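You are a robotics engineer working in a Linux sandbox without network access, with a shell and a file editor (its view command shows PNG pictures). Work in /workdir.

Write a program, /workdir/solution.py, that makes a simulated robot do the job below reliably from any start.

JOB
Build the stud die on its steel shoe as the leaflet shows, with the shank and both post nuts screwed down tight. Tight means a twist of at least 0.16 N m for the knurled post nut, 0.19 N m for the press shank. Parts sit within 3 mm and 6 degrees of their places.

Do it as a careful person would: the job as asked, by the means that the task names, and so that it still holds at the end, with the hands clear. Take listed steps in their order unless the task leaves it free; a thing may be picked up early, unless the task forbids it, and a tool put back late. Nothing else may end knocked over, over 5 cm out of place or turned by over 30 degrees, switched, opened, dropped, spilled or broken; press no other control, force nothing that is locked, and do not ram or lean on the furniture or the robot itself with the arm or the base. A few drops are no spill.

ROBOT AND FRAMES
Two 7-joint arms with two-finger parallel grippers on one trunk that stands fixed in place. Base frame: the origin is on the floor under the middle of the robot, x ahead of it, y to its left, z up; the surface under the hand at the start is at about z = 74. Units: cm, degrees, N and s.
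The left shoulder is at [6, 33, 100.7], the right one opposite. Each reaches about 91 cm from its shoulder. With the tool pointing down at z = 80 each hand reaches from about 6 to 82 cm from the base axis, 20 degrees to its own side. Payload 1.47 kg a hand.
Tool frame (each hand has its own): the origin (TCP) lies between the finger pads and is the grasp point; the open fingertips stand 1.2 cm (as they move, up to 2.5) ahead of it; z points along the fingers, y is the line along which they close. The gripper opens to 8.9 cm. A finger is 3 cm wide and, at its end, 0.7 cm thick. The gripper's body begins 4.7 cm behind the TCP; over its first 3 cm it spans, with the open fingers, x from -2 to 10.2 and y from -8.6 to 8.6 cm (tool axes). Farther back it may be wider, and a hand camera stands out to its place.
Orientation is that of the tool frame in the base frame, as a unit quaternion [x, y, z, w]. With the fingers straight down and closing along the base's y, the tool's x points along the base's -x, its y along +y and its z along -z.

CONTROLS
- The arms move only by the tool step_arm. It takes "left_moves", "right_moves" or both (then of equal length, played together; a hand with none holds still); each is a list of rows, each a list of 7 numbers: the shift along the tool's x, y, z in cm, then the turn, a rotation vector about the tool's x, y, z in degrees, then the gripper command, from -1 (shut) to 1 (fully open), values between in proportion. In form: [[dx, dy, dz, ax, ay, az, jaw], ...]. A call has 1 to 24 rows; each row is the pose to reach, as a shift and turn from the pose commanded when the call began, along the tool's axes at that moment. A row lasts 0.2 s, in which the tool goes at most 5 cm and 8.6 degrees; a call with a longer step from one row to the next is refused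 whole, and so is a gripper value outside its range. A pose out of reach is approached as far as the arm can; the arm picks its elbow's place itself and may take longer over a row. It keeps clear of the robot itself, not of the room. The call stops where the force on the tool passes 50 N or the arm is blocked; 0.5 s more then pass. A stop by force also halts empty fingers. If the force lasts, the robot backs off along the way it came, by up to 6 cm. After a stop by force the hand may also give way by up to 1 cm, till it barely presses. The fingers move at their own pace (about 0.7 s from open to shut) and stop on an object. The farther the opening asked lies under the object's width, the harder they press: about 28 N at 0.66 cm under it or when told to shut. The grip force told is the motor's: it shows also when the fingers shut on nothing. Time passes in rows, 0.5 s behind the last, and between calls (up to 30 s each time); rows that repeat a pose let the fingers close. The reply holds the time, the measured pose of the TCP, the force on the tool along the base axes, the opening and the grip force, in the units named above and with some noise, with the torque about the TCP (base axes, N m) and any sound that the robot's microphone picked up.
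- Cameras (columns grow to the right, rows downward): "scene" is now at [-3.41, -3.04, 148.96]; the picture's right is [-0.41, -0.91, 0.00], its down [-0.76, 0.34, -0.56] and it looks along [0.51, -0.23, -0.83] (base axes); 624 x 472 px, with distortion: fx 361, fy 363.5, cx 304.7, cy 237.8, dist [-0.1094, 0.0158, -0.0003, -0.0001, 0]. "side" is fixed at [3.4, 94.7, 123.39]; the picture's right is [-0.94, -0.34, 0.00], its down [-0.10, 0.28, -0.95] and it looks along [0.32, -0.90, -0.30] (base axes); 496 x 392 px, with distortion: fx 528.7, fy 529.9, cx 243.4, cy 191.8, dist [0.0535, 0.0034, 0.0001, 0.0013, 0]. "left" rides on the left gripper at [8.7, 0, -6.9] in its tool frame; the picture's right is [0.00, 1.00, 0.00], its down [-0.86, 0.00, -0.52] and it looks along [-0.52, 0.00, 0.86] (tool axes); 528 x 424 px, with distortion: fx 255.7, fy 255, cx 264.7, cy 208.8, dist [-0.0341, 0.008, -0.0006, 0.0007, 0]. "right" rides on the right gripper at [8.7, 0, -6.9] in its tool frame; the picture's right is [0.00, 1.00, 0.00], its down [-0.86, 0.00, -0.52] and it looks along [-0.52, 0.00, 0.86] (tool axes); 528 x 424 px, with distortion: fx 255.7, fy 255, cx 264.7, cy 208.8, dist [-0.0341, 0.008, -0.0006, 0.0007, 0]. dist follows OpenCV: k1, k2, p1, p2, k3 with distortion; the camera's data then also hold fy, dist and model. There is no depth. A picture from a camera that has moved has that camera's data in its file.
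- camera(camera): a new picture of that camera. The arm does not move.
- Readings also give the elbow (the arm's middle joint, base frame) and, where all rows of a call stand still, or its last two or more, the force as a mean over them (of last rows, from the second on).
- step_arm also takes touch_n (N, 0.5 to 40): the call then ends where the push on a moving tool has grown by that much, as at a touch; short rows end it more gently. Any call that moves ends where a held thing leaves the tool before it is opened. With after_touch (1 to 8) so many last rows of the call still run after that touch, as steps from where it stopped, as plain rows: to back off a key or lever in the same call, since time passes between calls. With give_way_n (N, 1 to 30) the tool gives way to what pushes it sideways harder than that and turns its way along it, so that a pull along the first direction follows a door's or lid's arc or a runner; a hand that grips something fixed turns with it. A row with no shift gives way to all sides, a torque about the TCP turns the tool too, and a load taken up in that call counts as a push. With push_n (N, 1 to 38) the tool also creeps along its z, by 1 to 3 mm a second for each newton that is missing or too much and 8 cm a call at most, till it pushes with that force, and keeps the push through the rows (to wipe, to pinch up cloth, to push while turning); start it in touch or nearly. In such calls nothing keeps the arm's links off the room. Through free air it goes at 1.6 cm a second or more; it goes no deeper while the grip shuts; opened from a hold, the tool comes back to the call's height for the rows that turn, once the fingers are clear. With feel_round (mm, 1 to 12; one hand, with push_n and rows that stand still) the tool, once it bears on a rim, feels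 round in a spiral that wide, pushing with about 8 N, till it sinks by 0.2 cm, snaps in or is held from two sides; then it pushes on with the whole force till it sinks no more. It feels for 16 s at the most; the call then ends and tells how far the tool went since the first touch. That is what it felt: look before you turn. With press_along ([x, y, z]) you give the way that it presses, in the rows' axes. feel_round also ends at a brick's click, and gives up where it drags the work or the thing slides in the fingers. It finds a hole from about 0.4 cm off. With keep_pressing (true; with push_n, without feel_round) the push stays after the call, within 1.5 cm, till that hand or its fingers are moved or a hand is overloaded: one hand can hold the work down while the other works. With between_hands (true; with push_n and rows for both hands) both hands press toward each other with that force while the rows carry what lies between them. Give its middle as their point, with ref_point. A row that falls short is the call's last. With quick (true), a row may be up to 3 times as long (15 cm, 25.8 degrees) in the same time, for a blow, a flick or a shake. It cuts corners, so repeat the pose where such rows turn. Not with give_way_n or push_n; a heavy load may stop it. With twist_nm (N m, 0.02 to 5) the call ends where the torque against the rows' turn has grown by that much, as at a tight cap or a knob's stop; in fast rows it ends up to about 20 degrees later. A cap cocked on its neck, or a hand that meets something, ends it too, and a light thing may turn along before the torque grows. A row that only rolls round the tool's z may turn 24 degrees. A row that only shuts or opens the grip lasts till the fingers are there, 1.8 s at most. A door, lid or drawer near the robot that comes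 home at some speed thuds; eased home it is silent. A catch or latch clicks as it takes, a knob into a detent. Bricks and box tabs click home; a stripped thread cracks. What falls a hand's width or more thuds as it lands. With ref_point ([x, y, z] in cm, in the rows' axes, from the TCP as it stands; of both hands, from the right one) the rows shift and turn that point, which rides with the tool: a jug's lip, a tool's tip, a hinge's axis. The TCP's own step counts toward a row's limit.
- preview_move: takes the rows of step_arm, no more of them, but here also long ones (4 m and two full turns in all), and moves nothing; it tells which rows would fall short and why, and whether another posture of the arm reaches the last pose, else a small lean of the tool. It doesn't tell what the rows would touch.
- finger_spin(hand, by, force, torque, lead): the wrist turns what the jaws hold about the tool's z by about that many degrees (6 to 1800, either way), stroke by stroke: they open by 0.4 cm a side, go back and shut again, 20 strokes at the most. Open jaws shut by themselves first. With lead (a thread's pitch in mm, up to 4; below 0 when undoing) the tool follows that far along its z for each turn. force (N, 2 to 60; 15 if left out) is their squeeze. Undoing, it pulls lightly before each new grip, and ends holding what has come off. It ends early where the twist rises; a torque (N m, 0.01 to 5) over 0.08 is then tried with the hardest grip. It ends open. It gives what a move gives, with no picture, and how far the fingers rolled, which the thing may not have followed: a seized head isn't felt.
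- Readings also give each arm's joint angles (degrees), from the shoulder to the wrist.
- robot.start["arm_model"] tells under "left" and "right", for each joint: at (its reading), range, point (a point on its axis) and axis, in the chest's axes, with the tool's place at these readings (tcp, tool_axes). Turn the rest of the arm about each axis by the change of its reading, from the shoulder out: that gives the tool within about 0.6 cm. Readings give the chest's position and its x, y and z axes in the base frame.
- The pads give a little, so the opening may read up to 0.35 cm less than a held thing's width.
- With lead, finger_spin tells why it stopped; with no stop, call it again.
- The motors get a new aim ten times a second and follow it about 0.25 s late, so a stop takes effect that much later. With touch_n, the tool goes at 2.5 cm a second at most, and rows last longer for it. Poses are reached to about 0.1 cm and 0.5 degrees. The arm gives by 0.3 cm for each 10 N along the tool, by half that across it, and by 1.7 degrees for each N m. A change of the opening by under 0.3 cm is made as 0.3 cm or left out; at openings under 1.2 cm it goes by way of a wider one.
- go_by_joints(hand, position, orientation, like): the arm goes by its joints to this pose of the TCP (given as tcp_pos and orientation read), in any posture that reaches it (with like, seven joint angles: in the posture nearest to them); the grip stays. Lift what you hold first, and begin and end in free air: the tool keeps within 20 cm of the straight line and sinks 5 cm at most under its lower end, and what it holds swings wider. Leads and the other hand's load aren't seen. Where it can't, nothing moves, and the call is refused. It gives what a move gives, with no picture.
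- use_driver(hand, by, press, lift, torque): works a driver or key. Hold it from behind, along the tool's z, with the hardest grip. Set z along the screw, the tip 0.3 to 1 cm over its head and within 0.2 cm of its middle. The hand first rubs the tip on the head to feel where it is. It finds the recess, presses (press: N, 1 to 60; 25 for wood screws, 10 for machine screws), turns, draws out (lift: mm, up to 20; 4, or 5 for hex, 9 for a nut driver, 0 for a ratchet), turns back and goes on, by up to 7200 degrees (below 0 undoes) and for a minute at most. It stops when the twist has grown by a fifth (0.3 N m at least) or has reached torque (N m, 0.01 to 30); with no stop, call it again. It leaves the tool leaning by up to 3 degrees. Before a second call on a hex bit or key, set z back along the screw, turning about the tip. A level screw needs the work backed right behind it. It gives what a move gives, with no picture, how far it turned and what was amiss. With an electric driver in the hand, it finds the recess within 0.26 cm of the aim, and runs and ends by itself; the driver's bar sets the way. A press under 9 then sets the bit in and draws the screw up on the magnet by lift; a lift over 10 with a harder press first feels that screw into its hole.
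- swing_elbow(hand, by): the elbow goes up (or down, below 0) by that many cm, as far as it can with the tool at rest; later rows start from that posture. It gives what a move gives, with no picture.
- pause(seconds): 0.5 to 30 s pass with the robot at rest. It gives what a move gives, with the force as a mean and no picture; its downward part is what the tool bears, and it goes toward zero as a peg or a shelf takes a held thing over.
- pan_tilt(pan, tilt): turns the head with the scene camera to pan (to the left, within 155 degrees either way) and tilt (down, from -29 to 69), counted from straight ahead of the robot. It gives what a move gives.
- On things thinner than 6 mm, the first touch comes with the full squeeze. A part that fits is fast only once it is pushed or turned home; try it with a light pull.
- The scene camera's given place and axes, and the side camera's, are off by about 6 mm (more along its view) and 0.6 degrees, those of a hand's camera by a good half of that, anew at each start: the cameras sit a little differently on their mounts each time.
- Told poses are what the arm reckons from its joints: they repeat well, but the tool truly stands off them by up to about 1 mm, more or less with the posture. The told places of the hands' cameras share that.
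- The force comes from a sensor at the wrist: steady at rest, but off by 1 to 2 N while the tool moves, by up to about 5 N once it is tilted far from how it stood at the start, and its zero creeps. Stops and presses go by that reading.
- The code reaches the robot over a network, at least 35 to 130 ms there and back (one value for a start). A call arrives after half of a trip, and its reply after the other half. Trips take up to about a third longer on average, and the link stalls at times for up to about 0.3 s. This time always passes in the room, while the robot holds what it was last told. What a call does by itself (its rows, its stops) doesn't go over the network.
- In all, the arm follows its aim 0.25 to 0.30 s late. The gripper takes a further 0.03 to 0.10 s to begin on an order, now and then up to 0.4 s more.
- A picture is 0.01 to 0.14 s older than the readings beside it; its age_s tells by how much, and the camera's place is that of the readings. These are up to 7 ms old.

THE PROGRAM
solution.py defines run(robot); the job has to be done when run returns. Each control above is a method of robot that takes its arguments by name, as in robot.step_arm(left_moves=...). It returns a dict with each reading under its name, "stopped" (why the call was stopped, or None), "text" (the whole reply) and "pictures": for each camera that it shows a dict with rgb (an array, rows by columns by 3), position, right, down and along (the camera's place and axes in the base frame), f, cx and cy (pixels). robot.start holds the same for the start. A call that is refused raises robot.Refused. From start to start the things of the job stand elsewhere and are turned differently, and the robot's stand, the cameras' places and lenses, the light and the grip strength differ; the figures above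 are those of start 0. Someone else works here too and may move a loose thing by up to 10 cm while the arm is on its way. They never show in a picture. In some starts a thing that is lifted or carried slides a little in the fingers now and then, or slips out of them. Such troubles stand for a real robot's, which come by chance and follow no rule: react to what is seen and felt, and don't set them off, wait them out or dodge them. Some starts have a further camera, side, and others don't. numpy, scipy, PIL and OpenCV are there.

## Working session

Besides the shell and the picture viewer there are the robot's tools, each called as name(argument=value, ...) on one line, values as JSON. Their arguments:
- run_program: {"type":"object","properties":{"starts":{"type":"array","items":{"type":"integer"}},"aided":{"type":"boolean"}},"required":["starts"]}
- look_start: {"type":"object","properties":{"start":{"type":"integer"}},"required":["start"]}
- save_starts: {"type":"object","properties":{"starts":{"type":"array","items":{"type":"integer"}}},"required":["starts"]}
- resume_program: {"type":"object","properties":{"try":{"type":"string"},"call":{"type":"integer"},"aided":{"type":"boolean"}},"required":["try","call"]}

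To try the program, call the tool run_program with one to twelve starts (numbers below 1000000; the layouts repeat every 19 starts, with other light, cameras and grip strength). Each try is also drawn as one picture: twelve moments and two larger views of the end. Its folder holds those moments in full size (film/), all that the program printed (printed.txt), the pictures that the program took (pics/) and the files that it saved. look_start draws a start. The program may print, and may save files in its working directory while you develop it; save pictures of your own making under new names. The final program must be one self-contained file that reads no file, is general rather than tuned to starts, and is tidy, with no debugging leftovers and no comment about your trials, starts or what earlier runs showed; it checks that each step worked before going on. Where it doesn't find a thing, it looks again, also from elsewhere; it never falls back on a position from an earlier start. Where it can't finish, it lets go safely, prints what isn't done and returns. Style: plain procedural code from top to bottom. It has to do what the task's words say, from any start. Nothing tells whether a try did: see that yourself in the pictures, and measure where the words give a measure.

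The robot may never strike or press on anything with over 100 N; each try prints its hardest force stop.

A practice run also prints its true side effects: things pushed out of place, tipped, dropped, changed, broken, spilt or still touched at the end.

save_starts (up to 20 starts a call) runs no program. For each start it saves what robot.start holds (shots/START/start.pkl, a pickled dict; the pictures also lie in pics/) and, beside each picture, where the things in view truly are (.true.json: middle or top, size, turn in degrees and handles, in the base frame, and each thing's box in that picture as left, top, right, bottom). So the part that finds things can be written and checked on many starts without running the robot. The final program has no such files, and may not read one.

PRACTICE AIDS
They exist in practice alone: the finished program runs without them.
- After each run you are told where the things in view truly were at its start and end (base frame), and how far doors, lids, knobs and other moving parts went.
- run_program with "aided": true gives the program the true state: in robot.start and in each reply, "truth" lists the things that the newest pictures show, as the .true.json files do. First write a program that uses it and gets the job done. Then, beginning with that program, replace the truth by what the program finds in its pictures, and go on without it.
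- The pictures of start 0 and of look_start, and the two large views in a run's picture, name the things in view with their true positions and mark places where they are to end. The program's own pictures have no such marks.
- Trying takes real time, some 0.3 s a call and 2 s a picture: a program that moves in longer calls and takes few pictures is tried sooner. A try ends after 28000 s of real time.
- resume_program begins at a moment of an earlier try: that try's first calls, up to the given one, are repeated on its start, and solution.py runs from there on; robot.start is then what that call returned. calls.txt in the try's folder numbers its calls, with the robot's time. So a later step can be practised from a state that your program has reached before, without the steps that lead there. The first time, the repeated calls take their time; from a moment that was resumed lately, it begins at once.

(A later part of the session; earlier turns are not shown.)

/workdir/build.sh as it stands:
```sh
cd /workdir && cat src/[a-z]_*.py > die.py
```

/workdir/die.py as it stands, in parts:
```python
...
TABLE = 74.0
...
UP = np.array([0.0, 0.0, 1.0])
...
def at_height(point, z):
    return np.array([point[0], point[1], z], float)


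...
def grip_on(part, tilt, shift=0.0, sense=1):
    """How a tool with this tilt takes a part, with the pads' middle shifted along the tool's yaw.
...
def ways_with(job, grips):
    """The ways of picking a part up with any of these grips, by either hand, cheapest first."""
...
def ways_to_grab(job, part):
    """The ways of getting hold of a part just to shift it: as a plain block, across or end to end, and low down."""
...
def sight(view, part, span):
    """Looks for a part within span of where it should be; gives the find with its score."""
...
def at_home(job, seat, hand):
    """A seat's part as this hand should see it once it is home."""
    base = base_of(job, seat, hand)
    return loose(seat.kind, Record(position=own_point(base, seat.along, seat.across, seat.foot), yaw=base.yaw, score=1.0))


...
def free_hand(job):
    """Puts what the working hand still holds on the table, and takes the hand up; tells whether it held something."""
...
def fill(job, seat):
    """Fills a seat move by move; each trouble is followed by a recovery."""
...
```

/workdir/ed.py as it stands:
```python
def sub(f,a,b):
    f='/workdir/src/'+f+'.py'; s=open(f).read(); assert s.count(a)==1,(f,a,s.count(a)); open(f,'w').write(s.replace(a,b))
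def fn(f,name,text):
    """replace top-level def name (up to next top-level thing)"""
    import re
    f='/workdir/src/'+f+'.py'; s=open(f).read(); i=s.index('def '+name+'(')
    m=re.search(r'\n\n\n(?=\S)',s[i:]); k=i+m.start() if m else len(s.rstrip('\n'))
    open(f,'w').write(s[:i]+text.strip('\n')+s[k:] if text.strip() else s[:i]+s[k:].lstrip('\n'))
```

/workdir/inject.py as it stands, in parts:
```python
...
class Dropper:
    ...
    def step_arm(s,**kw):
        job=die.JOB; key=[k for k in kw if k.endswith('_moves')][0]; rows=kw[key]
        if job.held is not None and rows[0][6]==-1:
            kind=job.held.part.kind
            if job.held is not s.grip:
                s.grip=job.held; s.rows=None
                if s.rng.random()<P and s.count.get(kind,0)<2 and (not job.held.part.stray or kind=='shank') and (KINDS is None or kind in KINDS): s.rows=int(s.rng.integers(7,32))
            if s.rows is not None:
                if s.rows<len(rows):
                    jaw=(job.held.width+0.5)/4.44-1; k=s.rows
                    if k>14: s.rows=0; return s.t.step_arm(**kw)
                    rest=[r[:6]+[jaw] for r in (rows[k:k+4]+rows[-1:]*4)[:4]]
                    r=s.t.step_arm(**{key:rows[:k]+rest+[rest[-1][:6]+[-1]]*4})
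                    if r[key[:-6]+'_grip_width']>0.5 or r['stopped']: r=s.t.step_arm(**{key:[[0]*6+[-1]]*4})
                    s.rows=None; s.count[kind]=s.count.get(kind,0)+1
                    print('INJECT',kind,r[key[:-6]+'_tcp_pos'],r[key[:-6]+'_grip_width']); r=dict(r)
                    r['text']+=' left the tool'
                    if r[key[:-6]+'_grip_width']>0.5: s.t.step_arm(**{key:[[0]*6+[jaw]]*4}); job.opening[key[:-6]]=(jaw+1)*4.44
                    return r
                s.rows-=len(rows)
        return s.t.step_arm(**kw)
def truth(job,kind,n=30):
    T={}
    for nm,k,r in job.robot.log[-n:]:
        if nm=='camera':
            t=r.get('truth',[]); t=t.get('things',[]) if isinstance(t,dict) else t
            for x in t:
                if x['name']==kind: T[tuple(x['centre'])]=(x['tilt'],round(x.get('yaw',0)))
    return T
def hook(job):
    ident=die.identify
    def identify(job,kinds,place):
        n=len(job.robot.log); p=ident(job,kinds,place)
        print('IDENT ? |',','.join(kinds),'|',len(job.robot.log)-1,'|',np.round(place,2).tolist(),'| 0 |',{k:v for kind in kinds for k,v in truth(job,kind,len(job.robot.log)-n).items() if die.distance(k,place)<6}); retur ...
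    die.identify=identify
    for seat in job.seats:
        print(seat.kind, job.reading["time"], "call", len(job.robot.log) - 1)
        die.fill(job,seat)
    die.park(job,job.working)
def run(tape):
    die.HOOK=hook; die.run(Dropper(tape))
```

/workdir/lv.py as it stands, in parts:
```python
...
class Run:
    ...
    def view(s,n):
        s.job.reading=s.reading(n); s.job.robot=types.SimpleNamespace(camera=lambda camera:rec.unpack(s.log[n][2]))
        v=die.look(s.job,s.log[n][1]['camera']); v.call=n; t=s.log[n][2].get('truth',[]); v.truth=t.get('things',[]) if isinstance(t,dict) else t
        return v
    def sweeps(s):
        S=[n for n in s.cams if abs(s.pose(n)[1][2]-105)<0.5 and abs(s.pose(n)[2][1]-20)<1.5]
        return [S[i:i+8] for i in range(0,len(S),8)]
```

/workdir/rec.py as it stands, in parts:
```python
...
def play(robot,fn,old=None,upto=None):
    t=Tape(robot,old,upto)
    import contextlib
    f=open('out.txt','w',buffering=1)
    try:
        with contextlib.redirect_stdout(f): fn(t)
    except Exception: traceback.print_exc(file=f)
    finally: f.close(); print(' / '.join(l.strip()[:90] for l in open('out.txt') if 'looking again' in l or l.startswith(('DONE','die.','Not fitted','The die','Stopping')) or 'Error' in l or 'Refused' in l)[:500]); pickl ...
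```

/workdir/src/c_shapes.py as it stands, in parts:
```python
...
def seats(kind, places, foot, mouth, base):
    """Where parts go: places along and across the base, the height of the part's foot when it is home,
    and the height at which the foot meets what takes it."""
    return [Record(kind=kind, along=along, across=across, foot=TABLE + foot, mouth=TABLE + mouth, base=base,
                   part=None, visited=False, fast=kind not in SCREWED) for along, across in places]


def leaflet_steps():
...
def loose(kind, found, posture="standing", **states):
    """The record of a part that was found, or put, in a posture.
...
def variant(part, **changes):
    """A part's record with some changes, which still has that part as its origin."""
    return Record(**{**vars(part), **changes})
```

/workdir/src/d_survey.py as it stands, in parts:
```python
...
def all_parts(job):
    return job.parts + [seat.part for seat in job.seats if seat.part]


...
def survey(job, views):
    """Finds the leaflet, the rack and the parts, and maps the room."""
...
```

View /workdir/tmp/m.png

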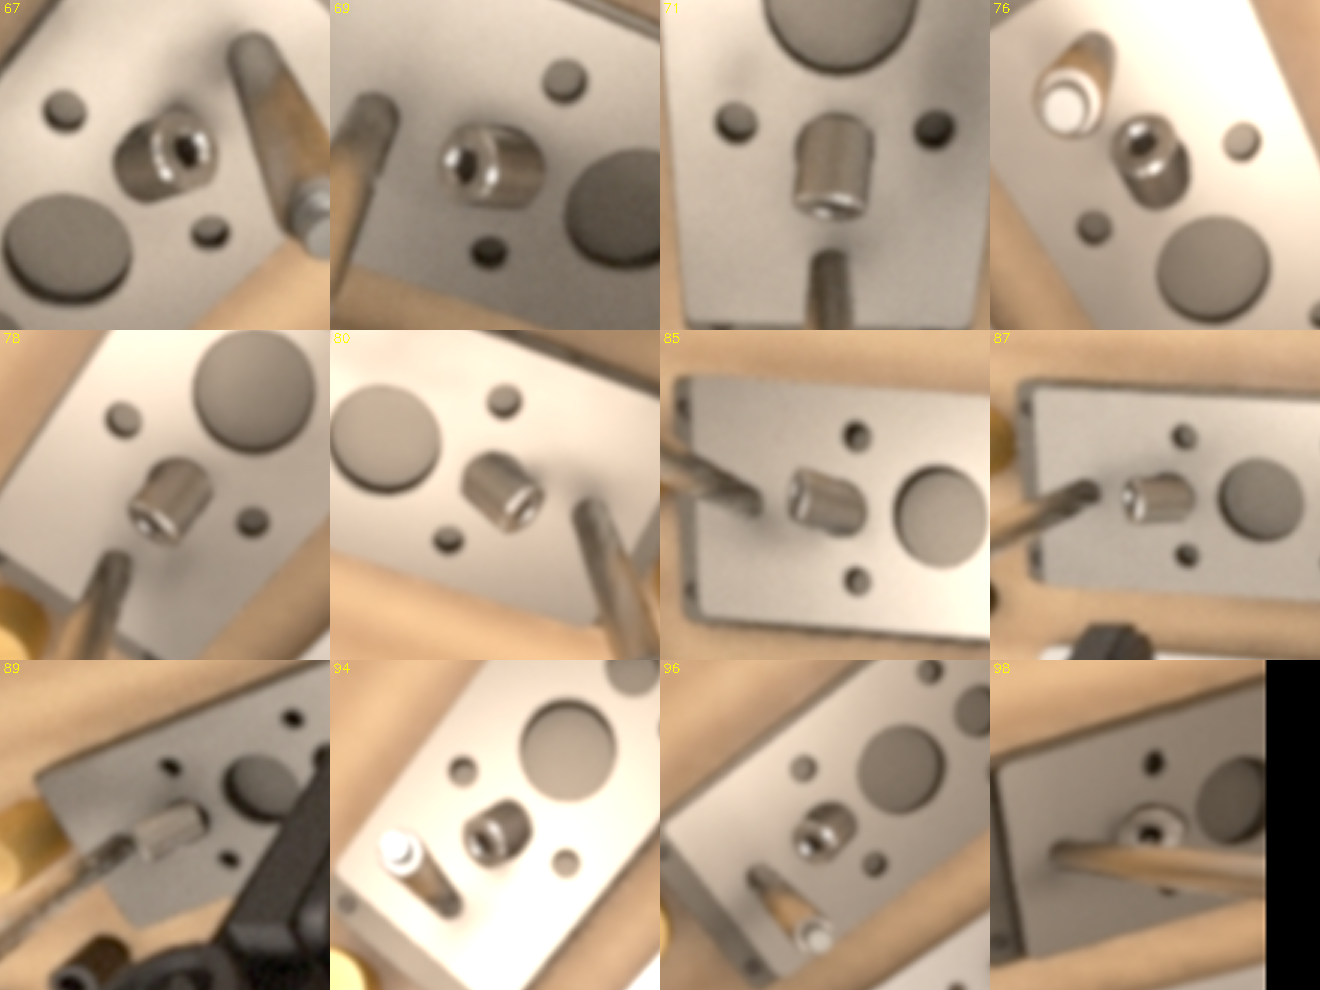

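```bash
cd /workdir; cat > tr.py <<'E'
# the troubled seats of a run, compactly
import sys,re
for run in sys.argv[1:]:
    L=open(f'runs/{run}/out.txt').read().split('\n'); blocks=[]
    for l in L:
        if re.match(r'^[a-z ]+ [\d.]+ call \d+',l): blocks.append([l])
        elif blocks: blocks[-1].append(l)
    print('=====',run)
    for b in blocks:
        if any('looking again' in l or 'Stopping' in l or 'Error' in l for l in b):
            out=[]
            for l in b:
                l=re.sub(r'\s+',' ',l.strip()).replace('[ ','[').replace('; looking again','!!')
                if l.startswith(('again','unfold','down','base')) or not l: continue
                if l.startswith('grip'): l=' '.join(l.split()[:2])
                if l.startswith('TROUBLE'): l='@'+l.split()[3]+' '+l[l.index('['):]
                out.append(l[:130])
            print(' | '.join(out)[:int(3000)]); print()
E
python tr.py 023_start90 023_start91 023_start98 023_start100
```

```text
===== 023_start90
anvil 78.7 call 44 | sight anvil right 10 0.0 230 0.8 0.79 0.82 [-0.07 0.12] 0.0 | grip 2.4 | the part slipped out of the fingers!! | @61 [39.82 -20.81 89.14] 0.0 | inspect anvil 0.4 0.33 [-0.25 0.62 0.55] -90.1 | leads ['anvil'] [([39.0, -18.7], 0.54), ([32.4, -2.7], 0.0), ([39.6, 28.4], 0.0)] | appraise anvil lying [39.3 -18.97 76.5 ] 70 0.42 0 [0.46, 0, 0.42] | sight anvil right 10 0.9 250 2.1 0.31 1.0 [-1.92 -1.26] -10.5 | the anvil is not where it was!! | @109 [38.87 -20.13 86.5 ] 3.71 | inspect anvil 0.38 0.39 [-0.27 0.6 0.44] -90.1 | leads ['anvil'] [([38.8, -18.7], 0.55), ([39.3, -19.0], 0.0), ([32.4, -2.7], 0.0), ([39.5, 28.4], 0.0)] | appraise anvil lying askew [39.25 -18.82 76.5 ] 70 0.4 0 [0.45, 0, 0.4] | appraise anvil lying askew [30.34 -2.14 74. ] 80 0.04 0 [0.02, 0, 0.04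] | appraise anvil standing askew [39.28 29.44 74.6 ] 0 0.44 0.31 [0.44, 0, 0.23] | grab anvil right 0 2.0 turn 0 gap 2.4 tips 1.8 [39.3 -18.8 75.7] 250 5.4 | grip 2.37 | the part slipped out of the fingers!! | @179 [33. -4.39 82.37] 0.0 | inspect anvil 0.39 0.24 [-0.02 -0.36 -0.04] -90.1 | leads ['anvil'] [([30.0, -8.3], 0.76), ([39.3, -18.8], 0.0), ([39.3, -19.0], 0.0), ([32.4, -2.7], 0.0), ([30.2, -8.7], 0.0)] | appraise anvil standing [30.19 -8.71 74. ] 0 0.87 0.82 [0.87, 0, 0.41] | sight anvil right 10 0.0 230 0.8 0.78 0.78 [0.02 0.03] -0.0 | grip 0.0 | the anvil was not gripped!! | @232 [29.9 -9.03 78.09] 3.68 | inspect anvil 0.4 0.24 [0.45 0.25 -0.04] -90.1 | leads ['anvil'] [([36.4, -3.9], 0.86), ([30.2, -8.7], 0.0), ([39.3, -18.8], 0.0), ([39.3, -19.0], 0.0), ([36.7, -4.0], 0.0), ([36. | appraise anvil standing [36.63 -3.93 74. ] 0 0.85 0.79 [0.85, 0, 0.4] | sight anvil right 10 0.0 220 0.8 0.84 0.82 [0.01 0.01] 0.0 | grip 2.27 | held [0.01 -0.02 0. ] [-0. 0.] [0.76, 0.61, 0.61, 0.03] | in 0.03 [0.01 0.02] | check 0.77 0.59 [0.08 -0.03] -90.1

anvil 612.2 call 294 | sight anvil right 10 0.0 270 0.8 0.92 0.71 [0.01 0.08] 0.0 | grip 2.27 | the part slipped out of the fingers!! | @309 [39.05 15.98 84.24] 0.0 | inspect anvil 0.39 0.2 [-0.17 0.59 0.09] -90.1 | leads ['anvil'] [([41.0, 22.3], 0.73), ([39.0, 19.0], 0.0), ([39.5, 28.4], 0.0), ([41.4, 18.9], 0.14)] | appraise anvil lying [40.7 22.33 74. ] 60 0.66 0 [0.28, 0, 0.66] | sight anvil left 50 0.0 240 4.8 0.8 1.0 [0. -0.06] -4.5 | grip 2.4 | put anvil True [57. 7. 77.] -149 -40.0 [-0.01 -0.05 0.04] | appraise anvil standing [55.06 5.83 74. ] 0 0.86 0.84 [0.86, 0, 0.4] | sight anvil right 10 0.0 220 0.8 0.91 0.8 [-0.03 0. ] 0.0 | grip 2.37 | held [-0.04 -0.01 -0.01] [-1.81 0. ] [0.62, 0.55, 0.55, 0.0] | lower 0.23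 [0.03 -0.03] [-0.2 0.2 0.8] | lower 0.22 [0.02 -0.03] [-0.2 0.2 0.8] | check 0.94 0.73 [-0.04 -0.02] -90.1

shank 1606.9 call 761 | sight shank right 0 0.0 200 0.1 0.46 1.0 [-0.06 -0.06] 0.0 | end shade 0.99 | sight shank right 0 0.0 200 0.1 0.54 1.0 [0. 0.06] 3.0 | grip 2.5 | the part slipped out of the fingers!! | @776 [42.28 -49.5 82.21] 0.0 | leads ['shank'] [([40.0, -48.7], 0.9), ([36.8, -49.9], 0.37), ([38.3, -54.5], 0.0), ([39.9, -48.5], 0.0), ([41.2, -45.5], 0.24), ( | appraise shank lying [39.85 -48.37 74. ] 30 0.54 0 [0.29, 0.21, 0.54] | sight shank right 0 0.0 210 0.1 0.5 1.0 [-0.12 -0.24] -3.0 | end shade 1.02 | sight shank right 0 0.0 207 0.1 0.55 1.0 [-0. 0.18] 3.0 | grip 2.5 | put shank lying True [45. -46. 77.] -109 0.0 [-0.02 -0.02 -0.04] | sight shank right 50 0.0 -109 4.2 0.77 1.0 [0.06 0. ] -1.5 | grip 2.5 | put shank True [45. -47. 78.] -199 -40.0 [0.03 0.01 -0.12] | sight shank right 0 0.0 160 0.0 0.87 0.66 [-0.08 0.06] 199.4 | grip 2.43 | held [-0.07 -0. -0. ] [-0.13 0. ] [0.94, 0.77, 0.58, 0.03] | in 1.02 [-0.02 0.04] | spin None 360.0 [39.98 -25.06 92.61] [-0.2, 0.9, -0.3] | spin None 720.0 [39.98 -25.07 92.47] [-0.3, 1.1, -0.4] | spin None 720.0 [39.98 -25.01 92.28] [-0.1, 0.6, -0.5] | spin the twist at the wrist rose to the torque asked for 366.0 [39.95 -25.05 91.81] [-0.3, 0.7, -0.7] | check 0.76 0.55 [-0.12 -0.08] -89.9

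===== 023_start91
die spring 583.0 call 272 | sight die spring right 0 0.0 200 0.0 0.91 0.85 [0.03 0.07] 0.0 | grip 0.0 | the die spring was not gripped!! | @285 [58.46 -16.08 79.13] 4.4 | leads ['die spring'] [([64.4, -18.0], 0.82), ([67.8, -18.2], 0.47), ([58.5, -16.1], 0.0), ([64.1, -18.4], 0.0), ([65.6, -21.2], 0. | appraise die spring standing [64.07 -18.25 74. ] 0 0.93 0.91 [0.93, 0, 0.32] | sight die spring right 0 0.0 240 0.1 0.91 0.95 [0. 0.02] -0.0 | grip 3.13 | held [-0.02 -0. -0.01] [-0.5 0. ] [0.76, 0.59, 0.04, 0.04] | in 0.09 [0. -0.02] | check 0.54 0.63 [0.05 0.01] -90.3

shank 1067.4 call 495 | sight shank right 0 0.0 240 0.1 0.38 1.0 [0.12 0.06] 4.5 | end shade -0.02 | sight shank right 0 0.0 604 0.1 0.53 1.0 [0.06 0. ] -3.0 | grip 2.48 | put shank lying True [49. -36. 77.] -244 0.0 [0.06 -0.06 0.02] | sight shank right 50 0.0 -64 4.4 0.73 1.0 [-0.18 0.06] 0.0 | grip 2.45 | put shank True [51. -37. 78.] -214 -40.0 [-0.02 -0.01 -0.11] | sight shank right 0 0.0 180 0.0 0.82 0.72 [-0.05 0.01] 213.9 | grip 2.48 | the part slipped out of the fingers!! | @535 [49.68 -22.92 94.86] 0.0 | inspect shank 0.12 0.18 [-0.68 -0.34 0.14] -90.5 | leads ['shank'] [([47.2, -42.0], 0.52), ([47.8, -38.6], 0.38), ([48.9, -35.9], 0.0), ([48.8, -35.9], 0.0), ([49.6, -39.3], 0.0), ( | appraise shank lying [48.07 -40. 74. ] 70 0.66 0 [0.32, 0.25, 0.66] | sight shank right 0 0.0 250 0.2 0.39 1.0 [0.18 0. ] 1.5 | end shade -0.0 | sight shank right 0 0.0 612 0.2 0.53 1.0 [0.06 0. ] -1.5 | grip 2.48 | put shank lying True [49. -36. 77.] -274 0.0 [0.09 0.05 0.05] | sight shank right 50 0.0 -94 4.2 0.75 1.0 [0.18 0.24] 1.5 | grip 2.48 | put shank True [51. -37. 78.] -214 -40.0 [-0.02 0. -0.14] | sight shank right 0 0.0 150 0.0 0.9 1.0 [-0.01 0.01] 213.9 | grip 2.48 | held [-0.02 -0. 0.01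] [0.22 -0. ] [0.81, 0.56, 0.21, 0.01] | in 0.97 [-0.04 -0.01] | spin None 360.0 [49.99 -14.9 92.62] [-0.5, -0.7, 0.5] | spin None 720.0 [49.98 -14.91 92.3 ] [-0.5, -0.6, 0.4] | spin None 720.0 [49.99 -14.89 92.06] [-0.4, -0.7, 0.6] | spin the twist at the wrist rose to the torque asked for 397.0 [49.83 -14.96 91.89] [-0.2, -1.0, 0.7] | check 0.84 0.66 [-0.13 -0.01] -90.5

===== 023_start98
nest pin 281.8 call 139 | sight nest pin right 0 0.0 190 0.8 0.9 0.77 [-0.06 -0.11] 0.0 | grip 1.2 | the part slipped out of the fingers!! | @152 [56.92 8.91 81.66] 0.0 | leads ['nest pin'] [([56.9, 8.9], 0.0), ([57.0, 9.1], 0.0)] | appraise nest pin standing [57.03 8.89 74.3 ] 0 0.91 0.59 [0.91, 0.87, 0.25] | sight nest pin right 0 0.0 160 0.9 0.87 0.64 [-0.07 0.03] 0.0 | grip 1.2 | held [-0.11 -0.02 -0.01] [0.65 -0. ] [0.48, 0.22, 0.32, 0.14] | in 0.01 [-0.03 0.03] | check 0.6 0.82 [-0.1 0. ] -90.1

post nut 1319.0 call 543 | sight post nut right 0 0.0 160 0.0 0.94 0.98 [-0.01 0.03] 0.0 | grip 0.0 | the post nut was not gripped!! | @555 [59.25 -50.96 76.7 ] 4.0 | leads ['post nut'] [([67.2, -50.3], 0.69), ([59.3, -51.0], 0.0), ([67.3, -50.2], 0.0), ([61.2, 17.3], 0.2), ([38.8, -4.7], 0.19),  | appraise post nut standing [67.28 -50.27 74. ] 0 0.95 0.97 [0.95, 0, 0] | sight post nut right 0 0.0 90 0.1 0.96 0.81 [-0. 0.01] 0.0 | grip 2.81 | held [-0.02 -0. 0.01] [0.36 -0. ] [0.68, 0.52, 0.04, 0.07] | in 1.14 [0.03 0.01] | spin None 360.0 [54.95 -11.32 91.02] [0.2, 0.5, 0.5] | spin None 720.0 [54.97 -11.31 90.79] [-0.2, 0.1, -0.1] | spin None 720.0 [55.02 -11.26 90.33] [-0.2, 0.3, 0.2] | spin the twist at the wrist rose to the torque asked for 342.0 [54.96 -11.34 90.22] [-0.2, 0.4, -0.1] | check 0.82 0.96 [-0.07 0.05] -90.1

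===== 023_start100
anvil 151.7 call 76 | sight anvil right 10 0.0 160 0.9 0.93 0.65 [0.03 -0.03] 0.0 | grip 0.0 | the anvil was not gripped!! | @91 [59.99 2.43 78.06] 3.68 | leads ['anvil'] [([66.2, 0.1], 0.78), ([60.4, 2.2], 0.0), ([66.0, 0.1], 0.0)] | appraise anvil standing [66.14 0.03 74. ] 0 0.86 0.75 [0.86, 0, 0.42] | sight anvil right 10 0.0 210 0.8 0.8 0.78 [-0.02 0. ] -0.0 | grip 2.36 | held [0.06 -0.01 0.01] [0.11 -0. ] [0.69, 0.52, 0.02, 0.05] | in 0.03 [-0.02 0.01] | check 0.93 0.71 [0.02 -0.02] -89.9

headed dowel 977.4 call 466 | sight headed dowel right 0 0.0 250 0.3 0.88 0.67 [0.07 0.01] -0.0 | grip 1.6 | the part slipped out of the fingers!! | @479 [61.04 10.09 82.61] 0.0 | leads ['headed dowel'] [([61.0, 10.1], 0.0), ([60.9, 10.1], 0.0), ([61.0, 22.1], 0.2), ([42.2, -22.9], 0.18), ([61.0, 17.9], 0.17) | appraise headed dowel standing [60.96 10.1 74.3 ] 0 0.92 0.78 [0.92, 0.56, 0.26] | sight headed dowel right 0 0.0 280 0.4 0.95 0.92 [0.03 -0.02] 0.0 | grip 1.6 | held [-0.03 -0.01 -0.01] [0.72 0. ] [0.98, 0.83, 0.37, 0.37] | in 0.04 [0.02 0.02] | check 0.84 0.62 [0.05 0.09] -90.4

shank 1143.3 call 550 | sight shank right 0 0.0 180 0.0 0.52 1.0 [-0.18 -0. ] 0.0 | end shade 1.28 | sight shank right 0 0.0 180 0.0 0.6 1.0 [0.06 0.06] 0.0 | grip 2.48 | put shank lying True [66. -34. 77.] -91 0.0 [0.03 0.05 0. ] | sight shank right 50 0.0 -91 4.2 0.73 1.0 [0.3 0.18] 0.0 | grip 2.44 | the part slipped out of the fingers!! | @575 [66.08 -35.71 85.19] 0.0 | leads ['shank'] [([65.0, -36.1], 0.7), ([67.2, -38.7], 0.38), ([66.3, -33.7], 0.0), ([74.6, -39.9], 0.0), ([61.0, 22.1], 0.2), ([6 | appraise shank standing [65.81 -36.17 74. ] 0 0.8 0.61 [0.8, 0.61, 0.21] | sight shank right 0 0.0 180 0.0 0.79 0.55 [-0.06 0.01] 0.0 | grip 2.48 | held [-0.09 -0.01 0.02] [0.63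 -0. ] [0.9, 0.5, 0.5, -0.01] | in 1.02 [0.04 0.05] | spin None 360.0 [55.03 -15.06 92.63] [-0.8, 0.2, -0.5] | spin None 720.0 [55.02 -15.06 92.41] [-0.7, 0.3, -0.7] | spin None 720.0 [55.08 -15.08 92.16] [-0.8, 0.0, -0.8] | spin None 590.0 [55.17 -15.03 92.01] [-1.1, 0.4, -0.7] | spin the twist at the wrist rose to the torque asked for 510.0 [55.11 -15.04 92.1 ] [-1.1, -0.3, -0.7] | check 0.9 0.66 [-0.07 0.02] -90.4
```

```bash
cd /workdir; python - <<'E'
from ed import sub,fn
e='e_handle'
fn(e,'ways_to_grab','''def ways_to_grab(job, part):
    """The ways of getting hold of a part just to shift it: as a plain block, across or end to end, and low down."""
    looks, grips = part.looks, []
    floor = max(part.position[2] - 0.8, TABLE)
    height = part.position[2] + looks.height - floor
    for turn in range(0, 180, 30 if looks.round else 90):
        length, width = (looks.width, looks.length) if turn else (looks.length, looks.width)
        play = 1.35 if turn or looks.round else min(0.7 + length / 2, 3.0)
        least_depth = 0.5 * looks.height if part.lying and not turn else 0.5
        for depth in np.arange(height - 0.2, least_depth, -0.35) if width < 6.0 else ():
            block = variant(part, shape=Record(length=length, width=width, height=height, depth=depth, round=False),
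                            position=at_height(part.position, floor), yaw=part.yaw + turn, turn=turn, lying=False, askew=True)
            grips += [grip_on(block, *how) for how in product((0, 15, 30, -15), np.linspace(-play, play, 7))]
    return ways_with(job, grips)
''')
sub(e,'''    found = sight(view, part, 1.6 if part.looks.round else 3.0)
''','''    found = sight(view, part, 0.6 if part.lying else 1.6 if part.looks.round else 3.0)
''')
sub(e,"if found.score < (0.28 if part.lying else min(0.45, 0.6 * part.score)) or","if found.score < min(0.45, (0.5 if part.lying else 0.6) * part.score) or")
sub(e,"    for _ in range(40):\n","    for _ in range(MOVES_PER_SEAT):\n")
sub(e,"TIGHT = 0.3\n","TIGHT = 0.3\nMOVES_PER_SEAT = 40\n")
E
sh build.sh; cat >> lv.py <<'E'
def job_of(R,done=0):
    """a job as after the survey, with the first seats filled"""
    import io,contextlib
    j=Record(**vars(R.job)); j.seats=leaflet_steps(); j.parts=[]; j.held=None; j.shoe=R.shoe; j.die_views,j.struck_off,j.tried,j.letdowns=[],[],[],[]
    V=[R.view(n) for n in R.sweeps()[0]]
    with contextlib.redirect_stdout(io.StringIO()): survey(j,V)
    for seat in j.seats[:done]:
        seat.part=at_home(j,seat,'right'); j.parts.remove([p for p in j.parts if p.kind==seat.kind][0])
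    return j
E
python - <<'E'
import lv,time
from dv import *
R=lv.Run('023_start94'); j=lv.job_of(R)
def show_ways(p):
    t=time.time(); W=ways_to_grab(j,p); print(len(W),round(time.time()-t,1))
    for w in W[:4]: g=w.grip; print('  ',w.hand,round(w.cost,2),'yaw',round(w.yaw),'tilt',g.tilt,'shift',round(g.shift,2),'gap',w.gap,'tips z',round(g.part.position[2]+g.part.shape.height-g.part.shape.depth,2),'turn',g.part.turn)
show_ways(loose('anvil',Record(position=np.array([50.1,-14.45,75.3]),yaw=0,score=.5),askew=True))
show_ways(loose('anvil',Record(position=np.array([50.1,-20,75.3]),yaw=30,score=.5),'lying',askew=True))
E
```

```text
117 15.5
   right 6.41 yaw 270 tilt 0 shift 1.35 gap 2.4 tips z 76.45 turn 90
   right 6.94 yaw 270 tilt 0 shift 1.35 gap 2.4 tips z 76.8 turn 90
   right 7.06 yaw 270 tilt 15 shift 0.0 gap 2.4 tips z 77.15 turn 90
   right 7.32 yaw 240 tilt 15 shift 0.45 gap 2.4 tips z 77.15 turn 60
167 4.1
   right 3.23 yaw 210 tilt 0 shift 0.0 gap 2.4 tips z 76.45 turn 0
   right 3.38 yaw 120 tilt 0 shift 0.0 gap 2.4 tips z 76.45 turn 90
   left 3.83 yaw 120 tilt 0 shift 0.0 gap 2.4 tips z 76.45 turn 90
   right 3.83 yaw 120 tilt 0 shift -0.45 gap 2.4 tips z 76.45 turn 90
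```

```bash
cd /workdir; python - <<'E'
s=open('inject.py').read()
s=s.replace('''        die.fill(job,seat)
''','''        try: die.fill(job,seat)
        except die.Hopeless as e:
            print('GAVE UP',seat.kind,e,'; looking again',truth(job,seat.kind,80))
            if seat.kind in ('stop collar','die spring','punch plate','keeper plate'): raise
            die.free_hand(job); job.parts=[p for p in job.parts if not (p.kind==seat.kind and (p.stray or p.perched))]
            seat.part=die.at_home(job,seat,'right')
            if sum(p.kind==seat.kind for p in die.all_parts(job))>sum(s.kind==seat.kind for s in job.seats): job.parts.remove([p for p in job.parts if p.kind==seat.kind][0])
''')
s=s.replace("    die.HOOK=hook;","    die.MOVES_PER_SEAT=16; die.HOOK=hook;")
s=s.replace("print('INJECT',kind,r[key[:-6]+'_tcp_pos'],r[key[:-6]+'_grip_width']); r=dict(r)","print('INJECT',kind,r[key[:-6]+'_tcp_pos'],r[key[:-6]+'_grip_width']); r=dict(r)")
open('inject.py','w').write(s)
r=open('rec.py').read()
r=r.replace("""print(' / '.join(l.strip()[:90] for l in open('out.txt') if 'looking again' in l or l.startswith(('DONE','die.','Not fitted','The die','Stopping')) or 'Error' in l or 'Refused' in l)[:500])""","""L=open('out.txt').read().split('\\n'); print(sum('left the tool' in str(c[2]['text']) for c in t.log[1:] if isinstance(c[2],dict)),'slips',sum(l.startswith('INJECT') for l in L),'injected',sum('looking again' in l for l in L),'troubles',' / '.join(l.strip()[:70] for l in L if l.startswith(('GAVE','die.','Not fitted','The die','Stopping')) or 'Error' in l or 'Refused' in l)[:300])""")
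open('rec.py','w').write(r)
E
grep -n "slips" rec.py | cut -c1-80; cat > solution.py <<'E'
import sys; sys.path.insert(0,'/workdir')
import rec, die, inject
def run(robot):
    rec.play(robot, inject.run)
E
python -c "import inject,rec"; rm -rf runs/01[0-8]_*/pics runs/019_*/pics
```

```text
37:    finally: f.close(); L=open('out.txt').read().split('\n'); print(sum('left
```

run_program(starts=[102,103,104,105,106,107,108,109], aided=true)

```text
start 102: the program ran to its end; ended at 5216 s after 1537 calls; force stops 0; side effects: die collar1 was dropped, not set down; die keeper was dropped, not set down; die collar0 was dropped, not set down; die nut0 was dropped, not set down; picture: runs/024_start102/film.png
truly, at the start (base frame, cm): bronze pilot middle [40.2, 14.1, 75.6], turned -45.0 degrees; nest pin middle [52.0, 27.0, 76.0], turned -90.0 degrees; nest pin middle [52.0, 23.0, 76.0], turned -90.0 degrees; nest pin middle [52.0, 19.0, 76.0], turned -90.0 degrees; nest pin middle [52.0, 15.0, 76.0], turned -90.0 degrees; punch plate middle [34.9, -7.8, 76.1], turned -86.0 degrees; keeper plate middle [39.0, -34.5, 74.5], turned -13.0 degrees; anvil middle [42.3, 2.9, 75.3], turned 83.0 degrees; stop collar middle [35.3, 35.0, 75.3], turned -153.0 degrees; die spring middle [57.2, 5.3, 76.2], turned -148.0 degrees; punch middle [56.0, 27.0, 76.7], turned -90.0 degrees; headed dowel middle [56.0, 19.0, 76.4], turned -90.0 degrees; anvil middle [47.2, 9.4, 75.3], turned 9.0 degrees; stop collar middle [69.0, 20.0, 75.3], turned -150.0 degrees; die spring middle [56.8, -27.7, 76.2], turned -114.0 degrees; punch middle [56.0, 23.0, 76.7], turned -90.0 degrees
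truly, at the end (base frame, cm): 
0 slips 10 injected 24 troubles GAVE UP post nut the post nut could not be fitted ; looking again {} / GAVE UP post nut the post nut could not be fitted ; looking again {} / The die is built, and the shank and both nuts are tight.

start 103: the program ran to its end; ended at 867 s after 403 calls; force stops 0; side effects: none; picture: runs/024_start103/film.png
truly, at the start (base frame, cm): bronze pilot middle [39.3, 0.4, 75.6], turned 106.0 degrees; nest pin middle [47.0, 7.0, 76.0], turned -90.0 degrees; nest pin middle [47.0, 3.0, 76.0], turned -90.0 degrees; nest pin middle [47.0, -1.0, 76.0], turned -90.0 degrees; nest pin middle [47.0, -5.0, 76.0], turned -90.0 degrees; punch plate middle [34.2, -37.6, 76.1], turned -82.0 degrees; keeper plate middle [41.9, -63.5, 74.5], turned 163.0 degrees; anvil middle [29.1, -23.7, 75.3], turned 180.0 degrees; stop collar middle [62.0, -9.5, 75.3], turned -130.0 degrees; die spring middle [61.1, -39.9, 76.2], turned -3.0 degrees; punch middle [51.0, 7.0, 76.7], turned -90.0 degrees; headed dowel middle [51.0, -1.0, 76.4], turned -90.0 degrees; anvil middle [41.0, 9.0, 75.3], turned -119.0 degrees; stop collar middle [33.4, -13.8, 75.3], turned -25.0 degrees; die spring middle [31.0, -52.5, 76.2], turned 54.0 degrees; punch middle [51.0, 3.0, 76.7], turned -90.0 degrees
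truly, at the end (base frame, cm): 
0 slips 3 injected 8 troubles GAVE UP bronze pilot the bronze pilot could not be fitted ; looking ag / Stopping: step_arm was refused: row 1 steps farther than a row can; no / Not fitted: bronze pilot, nest pin, nest pin, nest pin, nest pin, stop

start 104: the program ran to its end; ended at 2672 s after 1049 calls; force stops 0; side effects: none; picture: runs/024_start104/film.png
truly, at the start (base frame, cm): bronze pilot middle [57.0, 21.3, 75.6], turned -50.0 degrees; nest pin middle [67.0, 27.0, 76.0], turned -90.0 degrees; nest pin middle [67.0, 23.0, 76.0], turned -90.0 degrees; nest pin middle [67.0, 19.0, 76.0], turned -90.0 degrees; nest pin middle [67.0, 15.0, 76.0], turned -90.0 degrees; punch plate middle [53.3, -12.4, 76.1], turned -104.0 degrees; keeper plate middle [61.5, -38.1, 74.5], turned 174.0 degrees; anvil middle [79.8, 11.8, 75.3], turned 109.0 degrees; stop collar middle [55.7, 7.6, 75.3], turned -38.0 degrees; die spring middle [86.3, -48.1, 76.2], turned 48.0 degrees; punch middle [71.0, 27.0, 76.7], turned -90.0 degrees; headed dowel middle [71.0, 19.0, 76.4], turned -90.0 degrees; anvil middle [63.4, 7.8, 75.3], turned -2.0 degrees; stop collar middle [69.1, 4.7, 75.3], turned 113.0 degrees; die spring middle [49.2, -36.3, 76.2], turned -130.0 degrees; punch middle [71.0, 23.0, 76.7], turned -90.0 degrees
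truly, at the end (base frame, cm): 
1 slips 6 injected 10 troubles GAVE UP nest pin the nest pin could not be fitted ; looking again {} / The die is built, and the shank and both nuts are tight.

start 105: the program ran to its end; ended at 2898 s after 1155 calls; force stops 0; side effects: none; picture: runs/024_start105/film.png
truly, at the start (base frame, cm): bronze pilot middle [61.4, 22.1, 75.6], turned -79.0 degrees; nest pin middle [52.0, 12.0, 76.0], turned -90.0 degrees; nest pin middle [52.0, 8.0, 76.0], turned -90.0 degrees; nest pin middle [52.0, 4.0, 76.0], turned -90.0 degrees; nest pin middle [52.0, 0.0, 76.0], turned -90.0 degrees; punch plate middle [37.0, -25.8, 76.1], turned -87.0 degrees; keeper plate middle [37.2, -51.0, 74.5], turned -64.0 degrees; anvil middle [44.1, 6.6, 75.3], turned 9.0 degrees; stop collar middle [46.4, -9.0, 75.3], turned 47.0 degrees; die spring middle [56.4, -57.6, 76.2], turned -161.0 degrees; punch middle [56.0, 12.0, 76.7], turned -90.0 degrees; headed dowel middle [56.0, 4.0, 76.4], turned -90.0 degrees; anvil middle [35.8, -8.4, 75.3], turned 53.0 degrees; stop collar middle [57.2, -18.9, 75.3], turned 114.0 degrees; die spring middle [63.1, -35.6, 76.2], turned 18.0 degrees; punch middle [56.0, 8.0, 76.7], turned -90.0 degrees
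truly, at the end (base frame, cm): 
3 slips 4 injected 17 troubles GAVE UP nest pin the nest pin could not be fitted ; looking again {} / The die is built, and the shank and both nuts are tight.

start 106: the program ran to its end; ended at 1826 s after 622 calls; force stops 0; side effects: none; picture: runs/024_start106/film.png
truly, at the start (base frame, cm): bronze pilot middle [47.7, 2.5, 75.6], turned -153.0 degrees; nest pin middle [42.0, 32.0, 76.0], turned -90.0 degrees; nest pin middle [42.0, 28.0, 76.0], turned -90.0 degrees; nest pin middle [42.0, 24.0, 76.0], turned -90.0 degrees; nest pin middle [42.0, 20.0, 76.0], turned -90.0 degrees; punch plate middle [28.2, 0.3, 76.1], turned -98.0 degrees; keeper plate middle [44.7, -25.6, 74.5], turned 42.0 degrees; anvil middle [37.3, 18.5, 75.3], turned 61.0 degrees; stop collar middle [24.7, 15.6, 75.3], turned -112.0 degrees; die spring middle [50.1, -4.9, 76.2], turned -98.0 degrees; punch middle [46.0, 32.0, 76.7], turned -90.0 degrees; headed dowel middle [46.0, 24.0, 76.4], turned -90.0 degrees; anvil middle [53.6, 16.4, 75.3], turned -119.0 degrees; stop collar middle [27.2, 25.6, 75.3], turned 62.0 degrees; die spring middle [49.0, -9.9, 76.2], turned 177.0 degrees; punch middle [46.0, 28.0, 76.7], turned -90.0 degrees
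truly, at the end (base frame, cm): bronze pilot middle [40.0, -5.0, 76.9], turned -33.0 degrees; nest pin middle [36.9, -8.8, 77.0], turned -120.0 degrees; nest pin middle [43.1, -8.8, 77.0], turned -171.0 degrees; nest pin middle [43.1, -1.2, 77.0], turned 60.0 degrees; nest pin middle [36.9, -1.2, 77.0], turned -80.0 degrees; punch plate middle [40.0, -5.0, 85.6], turned -90.0 degrees; keeper plate middle [40.0, -5.0, 86.3], turned 89.0 degrees; anvil middle [40.0, -9.6, 76.6], turned 12.0 degrees; stop collar middle [40.0, -13.8, 77.8], turned 170.0 degrees; die spring middle [40.0, 3.8, 81.2], turned -118.0 degrees; punch middle [40.0, -9.6, 83.3], turned -170.0 degrees; headed dowel middle [40.0, -2.5, 85.9], turned -71.0 degrees; anvil middle [40.0, -0.4, 76.6], turned -109.0 degrees; stop collar middle [40.0, 3.8, 77.8], turned 116.0 degrees; die spring middle [40.0, -13.8, 81.2], turned 174.0 degrees; punch middle [40.1, -0.4, 83.3], turned -101.0 degrees
0 slips 3 injected 4 troubles The die is built, and the shank and both nuts are tight.

start 107: the program ran to its end; ended at 1903 s after 694 calls; force stops 0; side effects: none; picture: runs/024_start107/film.png
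truly, at the start (base frame, cm): bronze pilot middle [65.4, -28.7, 75.6], turned 104.0 degrees; nest pin middle [57.0, 12.0, 76.0], turned -90.0 degrees; nest pin middle [57.0, 8.0, 76.0], turned -90.0 degrees; nest pin middle [57.0, 4.0, 76.0], turned -90.0 degrees; nest pin middle [57.0, 0.0, 76.0], turned -90.0 degrees; punch plate middle [43.9, -22.7, 76.1], turned -89.0 degrees; keeper plate middle [41.7, -43.6, 74.5], turned 113.0 degrees; anvil middle [66.0, -20.5, 75.3], turned -81.0 degrees; stop collar middle [41.0, -5.5, 75.3], turned -91.0 degrees; die spring middle [66.2, -38.9, 76.2], turned 165.0 degrees; punch middle [61.0, 12.0, 76.7], turned -90.0 degrees; headed dowel middle [61.0, 4.0, 76.4], turned -90.0 degrees; anvil middle [63.6, -9.8, 75.3], turned 24.0 degrees; stop collar middle [47.5, 7.2, 75.3], turned -81.0 degrees; die spring middle [58.1, -50.0, 76.2], turned -78.0 degrees; punch middle [61.0, 8.0, 76.7], turned -90.0 degrees
truly, at the end (base frame, cm): bronze pilot middle [55.0, -25.0, 76.9], turned 163.0 degrees; nest pin middle [51.9, -21.2, 77.0], turned -87.0 degrees; nest pin middle [58.1, -28.8, 77.0], turned -90.0 degrees; nest pin middle [51.9, -28.8, 77.0], turned -140.0 degrees; nest pin middle [58.1, -21.2, 77.0], turned -110.0 degrees; punch plate middle [55.0, -25.0, 85.6], turned -90.0 degrees; keeper plate middle [55.0, -25.0, 86.3], turned -89.0 degrees; anvil middle [55.0, -20.4, 76.6], turned -31.0 degrees; stop collar middle [55.0, -16.2, 77.8], turned -114.0 degrees; die spring middle [55.0, -33.8, 81.2], turned 151.0 degrees; punch middle [55.0, -29.6, 83.3], turned 152.0 degrees; headed dowel middle [54.9, -22.5, 85.9], turned -70.0 degrees; anvil middle [55.0, -29.6, 76.6], turned -57.0 degrees; stop collar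 middle [55.0, -33.8, 77.8], turned -118.0 degrees; die spring middle [55.0, -16.2, 81.2], turned -39.0 degrees; punch middle [54.9, -20.4, 83.3], turned -79.0 degrees
1 slips 2 injected 4 troubles The die is built, and the shank and both nuts are tight.

start 108: the program ran to its end; ended at 3034 s after 1202 calls; force stops 0; side effects: none; picture: runs/024_start108/film.png
truly, at the start (base frame, cm): bronze pilot middle [63.8, -18.8, 75.6], turned 94.0 degrees; nest pin middle [52.0, 12.0, 76.0], turned -90.0 degrees; nest pin middle [52.0, 8.0, 76.0], turned -90.0 degrees; nest pin middle [52.0, 4.0, 76.0], turned -90.0 degrees; nest pin middle [52.0, 0.0, 76.0], turned -90.0 degrees; punch plate middle [36.6, -27.1, 76.1], turned -94.0 degrees; keeper plate middle [57.5, -74.2, 74.5], turned 167.0 degrees; anvil middle [39.5, -4.5, 75.3], turned -34.0 degrees; stop collar middle [34.1, -0.5, 75.3], turned 0.0 degrees; die spring middle [60.7, -36.7, 76.2], turned 49.0 degrees; punch middle [56.0, 12.0, 76.7], turned -90.0 degrees; headed dowel middle [56.0, 4.0, 76.4], turned -90.0 degrees; anvil middle [44.3, 19.4, 75.3], turned -70.0 degrees; stop collar middle [62.0, -3.7, 75.3], turned -168.0 degrees; die spring middle [56.9, -51.1, 76.2], turned 83.0 degrees; punch middle [56.0, 8.0, 76.7], turned -90.0 degrees
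truly, at the end (base frame, cm): bronze pilot middle [50.0, -24.9, 76.9], turned 7.0 degrees; nest pin middle [53.1, -28.8, 77.0], turned 146.0 degrees; nest pin middle [46.9, -28.8, 77.0], turned -128.0 degrees; nest pin middle [53.1, -21.2, 77.0], turned 50.0 degrees; nest pin middle [46.9, -21.2, 77.0], turned -79.0 degrees; punch plate middle [50.0, -25.0, 85.6], turned -90.0 degrees; keeper plate middle [50.0, -25.0, 86.3], turned -90.0 degrees; anvil middle [50.0, -20.3, 76.6], turned -12.0 degrees; stop collar middle [50.0, -16.2, 77.8], turned -82.0 degrees; die spring middle [50.0, -33.7, 81.2], turned 49.0 degrees; punch middle [50.0, -20.4, 83.3], turned -80.0 degrees; headed dowel middle [50.0, -22.5, 85.9], turned -78.0 degrees; anvil middle [50.0, -29.5, 76.6], turned 180.0 degrees; stop collar middle [50.0, -33.8, 77.8], turned -147.0 degrees; die spring middle [50.0, -16.2, 81.2], turned 157.0 degrees; punch middle [50.0, -29.6, 83.3], turned -68.0 degrees
7 slips 5 injected 14 troubles The die is built, and the shank and both nuts are tight.

start 109: the program ran to its end; ended at 2769 s after 1320 calls; force stops 0; side effects: die plate is still touched; picture: runs/024_start109/film.png
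truly, at the start (base frame, cm): bronze pilot middle [47.8, -13.0, 75.6], turned -120.0 degrees; nest pin middle [42.0, 12.0, 76.0], turned -90.0 degrees; nest pin middle [42.0, 8.0, 76.0], turned -90.0 degrees; nest pin middle [42.0, 4.0, 76.0], turned -90.0 degrees; nest pin middle [42.0, 0.0, 76.0], turned -90.0 degrees; punch plate middle [29.8, -21.8, 76.1], turned -102.0 degrees; keeper plate middle [51.6, -36.3, 74.5], turned -98.0 degrees; anvil middle [32.4, -2.7, 75.3], turned -114.0 degrees; stop collar middle [41.1, -9.1, 75.3], turned -110.0 degrees; die spring middle [57.6, -53.1, 76.2], turned 118.0 degrees; punch middle [46.0, 12.0, 76.7], turned -90.0 degrees; headed dowel middle [46.0, 4.0, 76.4], turned -90.0 degrees; anvil middle [39.0, 19.1, 75.3], turned -131.0 degrees; stop collar middle [28.8, 11.9, 75.3], turned 138.0 degrees; die spring middle [25.4, -49.1, 76.2], turned -113.0 degrees; punch middle [46.0, 8.0, 76.7], turned -90.0 degrees
truly, at the end (base frame, cm): bronze pilot middle [40.0, -25.0, 76.9], turned -80.0 degrees; nest pin middle [42.7, -31.2, 77.1], turned 38.0 degrees; nest pin middle [43.1, -21.2, 77.0], turned 80.0 degrees; nest pin middle [36.9, -28.8, 77.0], turned -140.0 degrees; nest pin middle [36.9, -21.2, 77.0], turned -121.0 degrees; punch plate middle [18.6, -20.4, 74.0], turned -90.0 degrees; keeper plate middle [51.6, -36.3, 74.5], turned -98.0 degrees; anvil middle [40.0, -20.4, 76.6], turned -131.0 degrees; stop collar middle [40.0, -33.8, 77.8], turned 172.0 degrees; die spring middle [40.1, -33.8, 81.2], turned 139.0 degrees; punch middle [46.0, 12.0, 76.7], turned -90.0 degrees; headed dowel middle [46.0, 4.0, 76.4], turned -90.0 degrees; anvil middle [40.0, -29.6, 76.6], turned 81.0 degrees; stop collar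 middle [40.0, -16.2, 77.8], turned -172.0 degrees; die spring middle [40.0, -16.2, 81.2], turned -42.0 degrees; punch middle [46.0, 8.0, 76.7], turned -90.0 degrees
0 slips 3 injected 25 troubles GAVE UP nest pin the nest pin could not be fitted ; looking again {(42 / GAVE UP punch plate the punch plate could not be fitted ; looking agai / Stopping: the punch plate could not be fitted. / Not fitted: punch plate, punch, punch, keeper plate, headed dowel, hea
```

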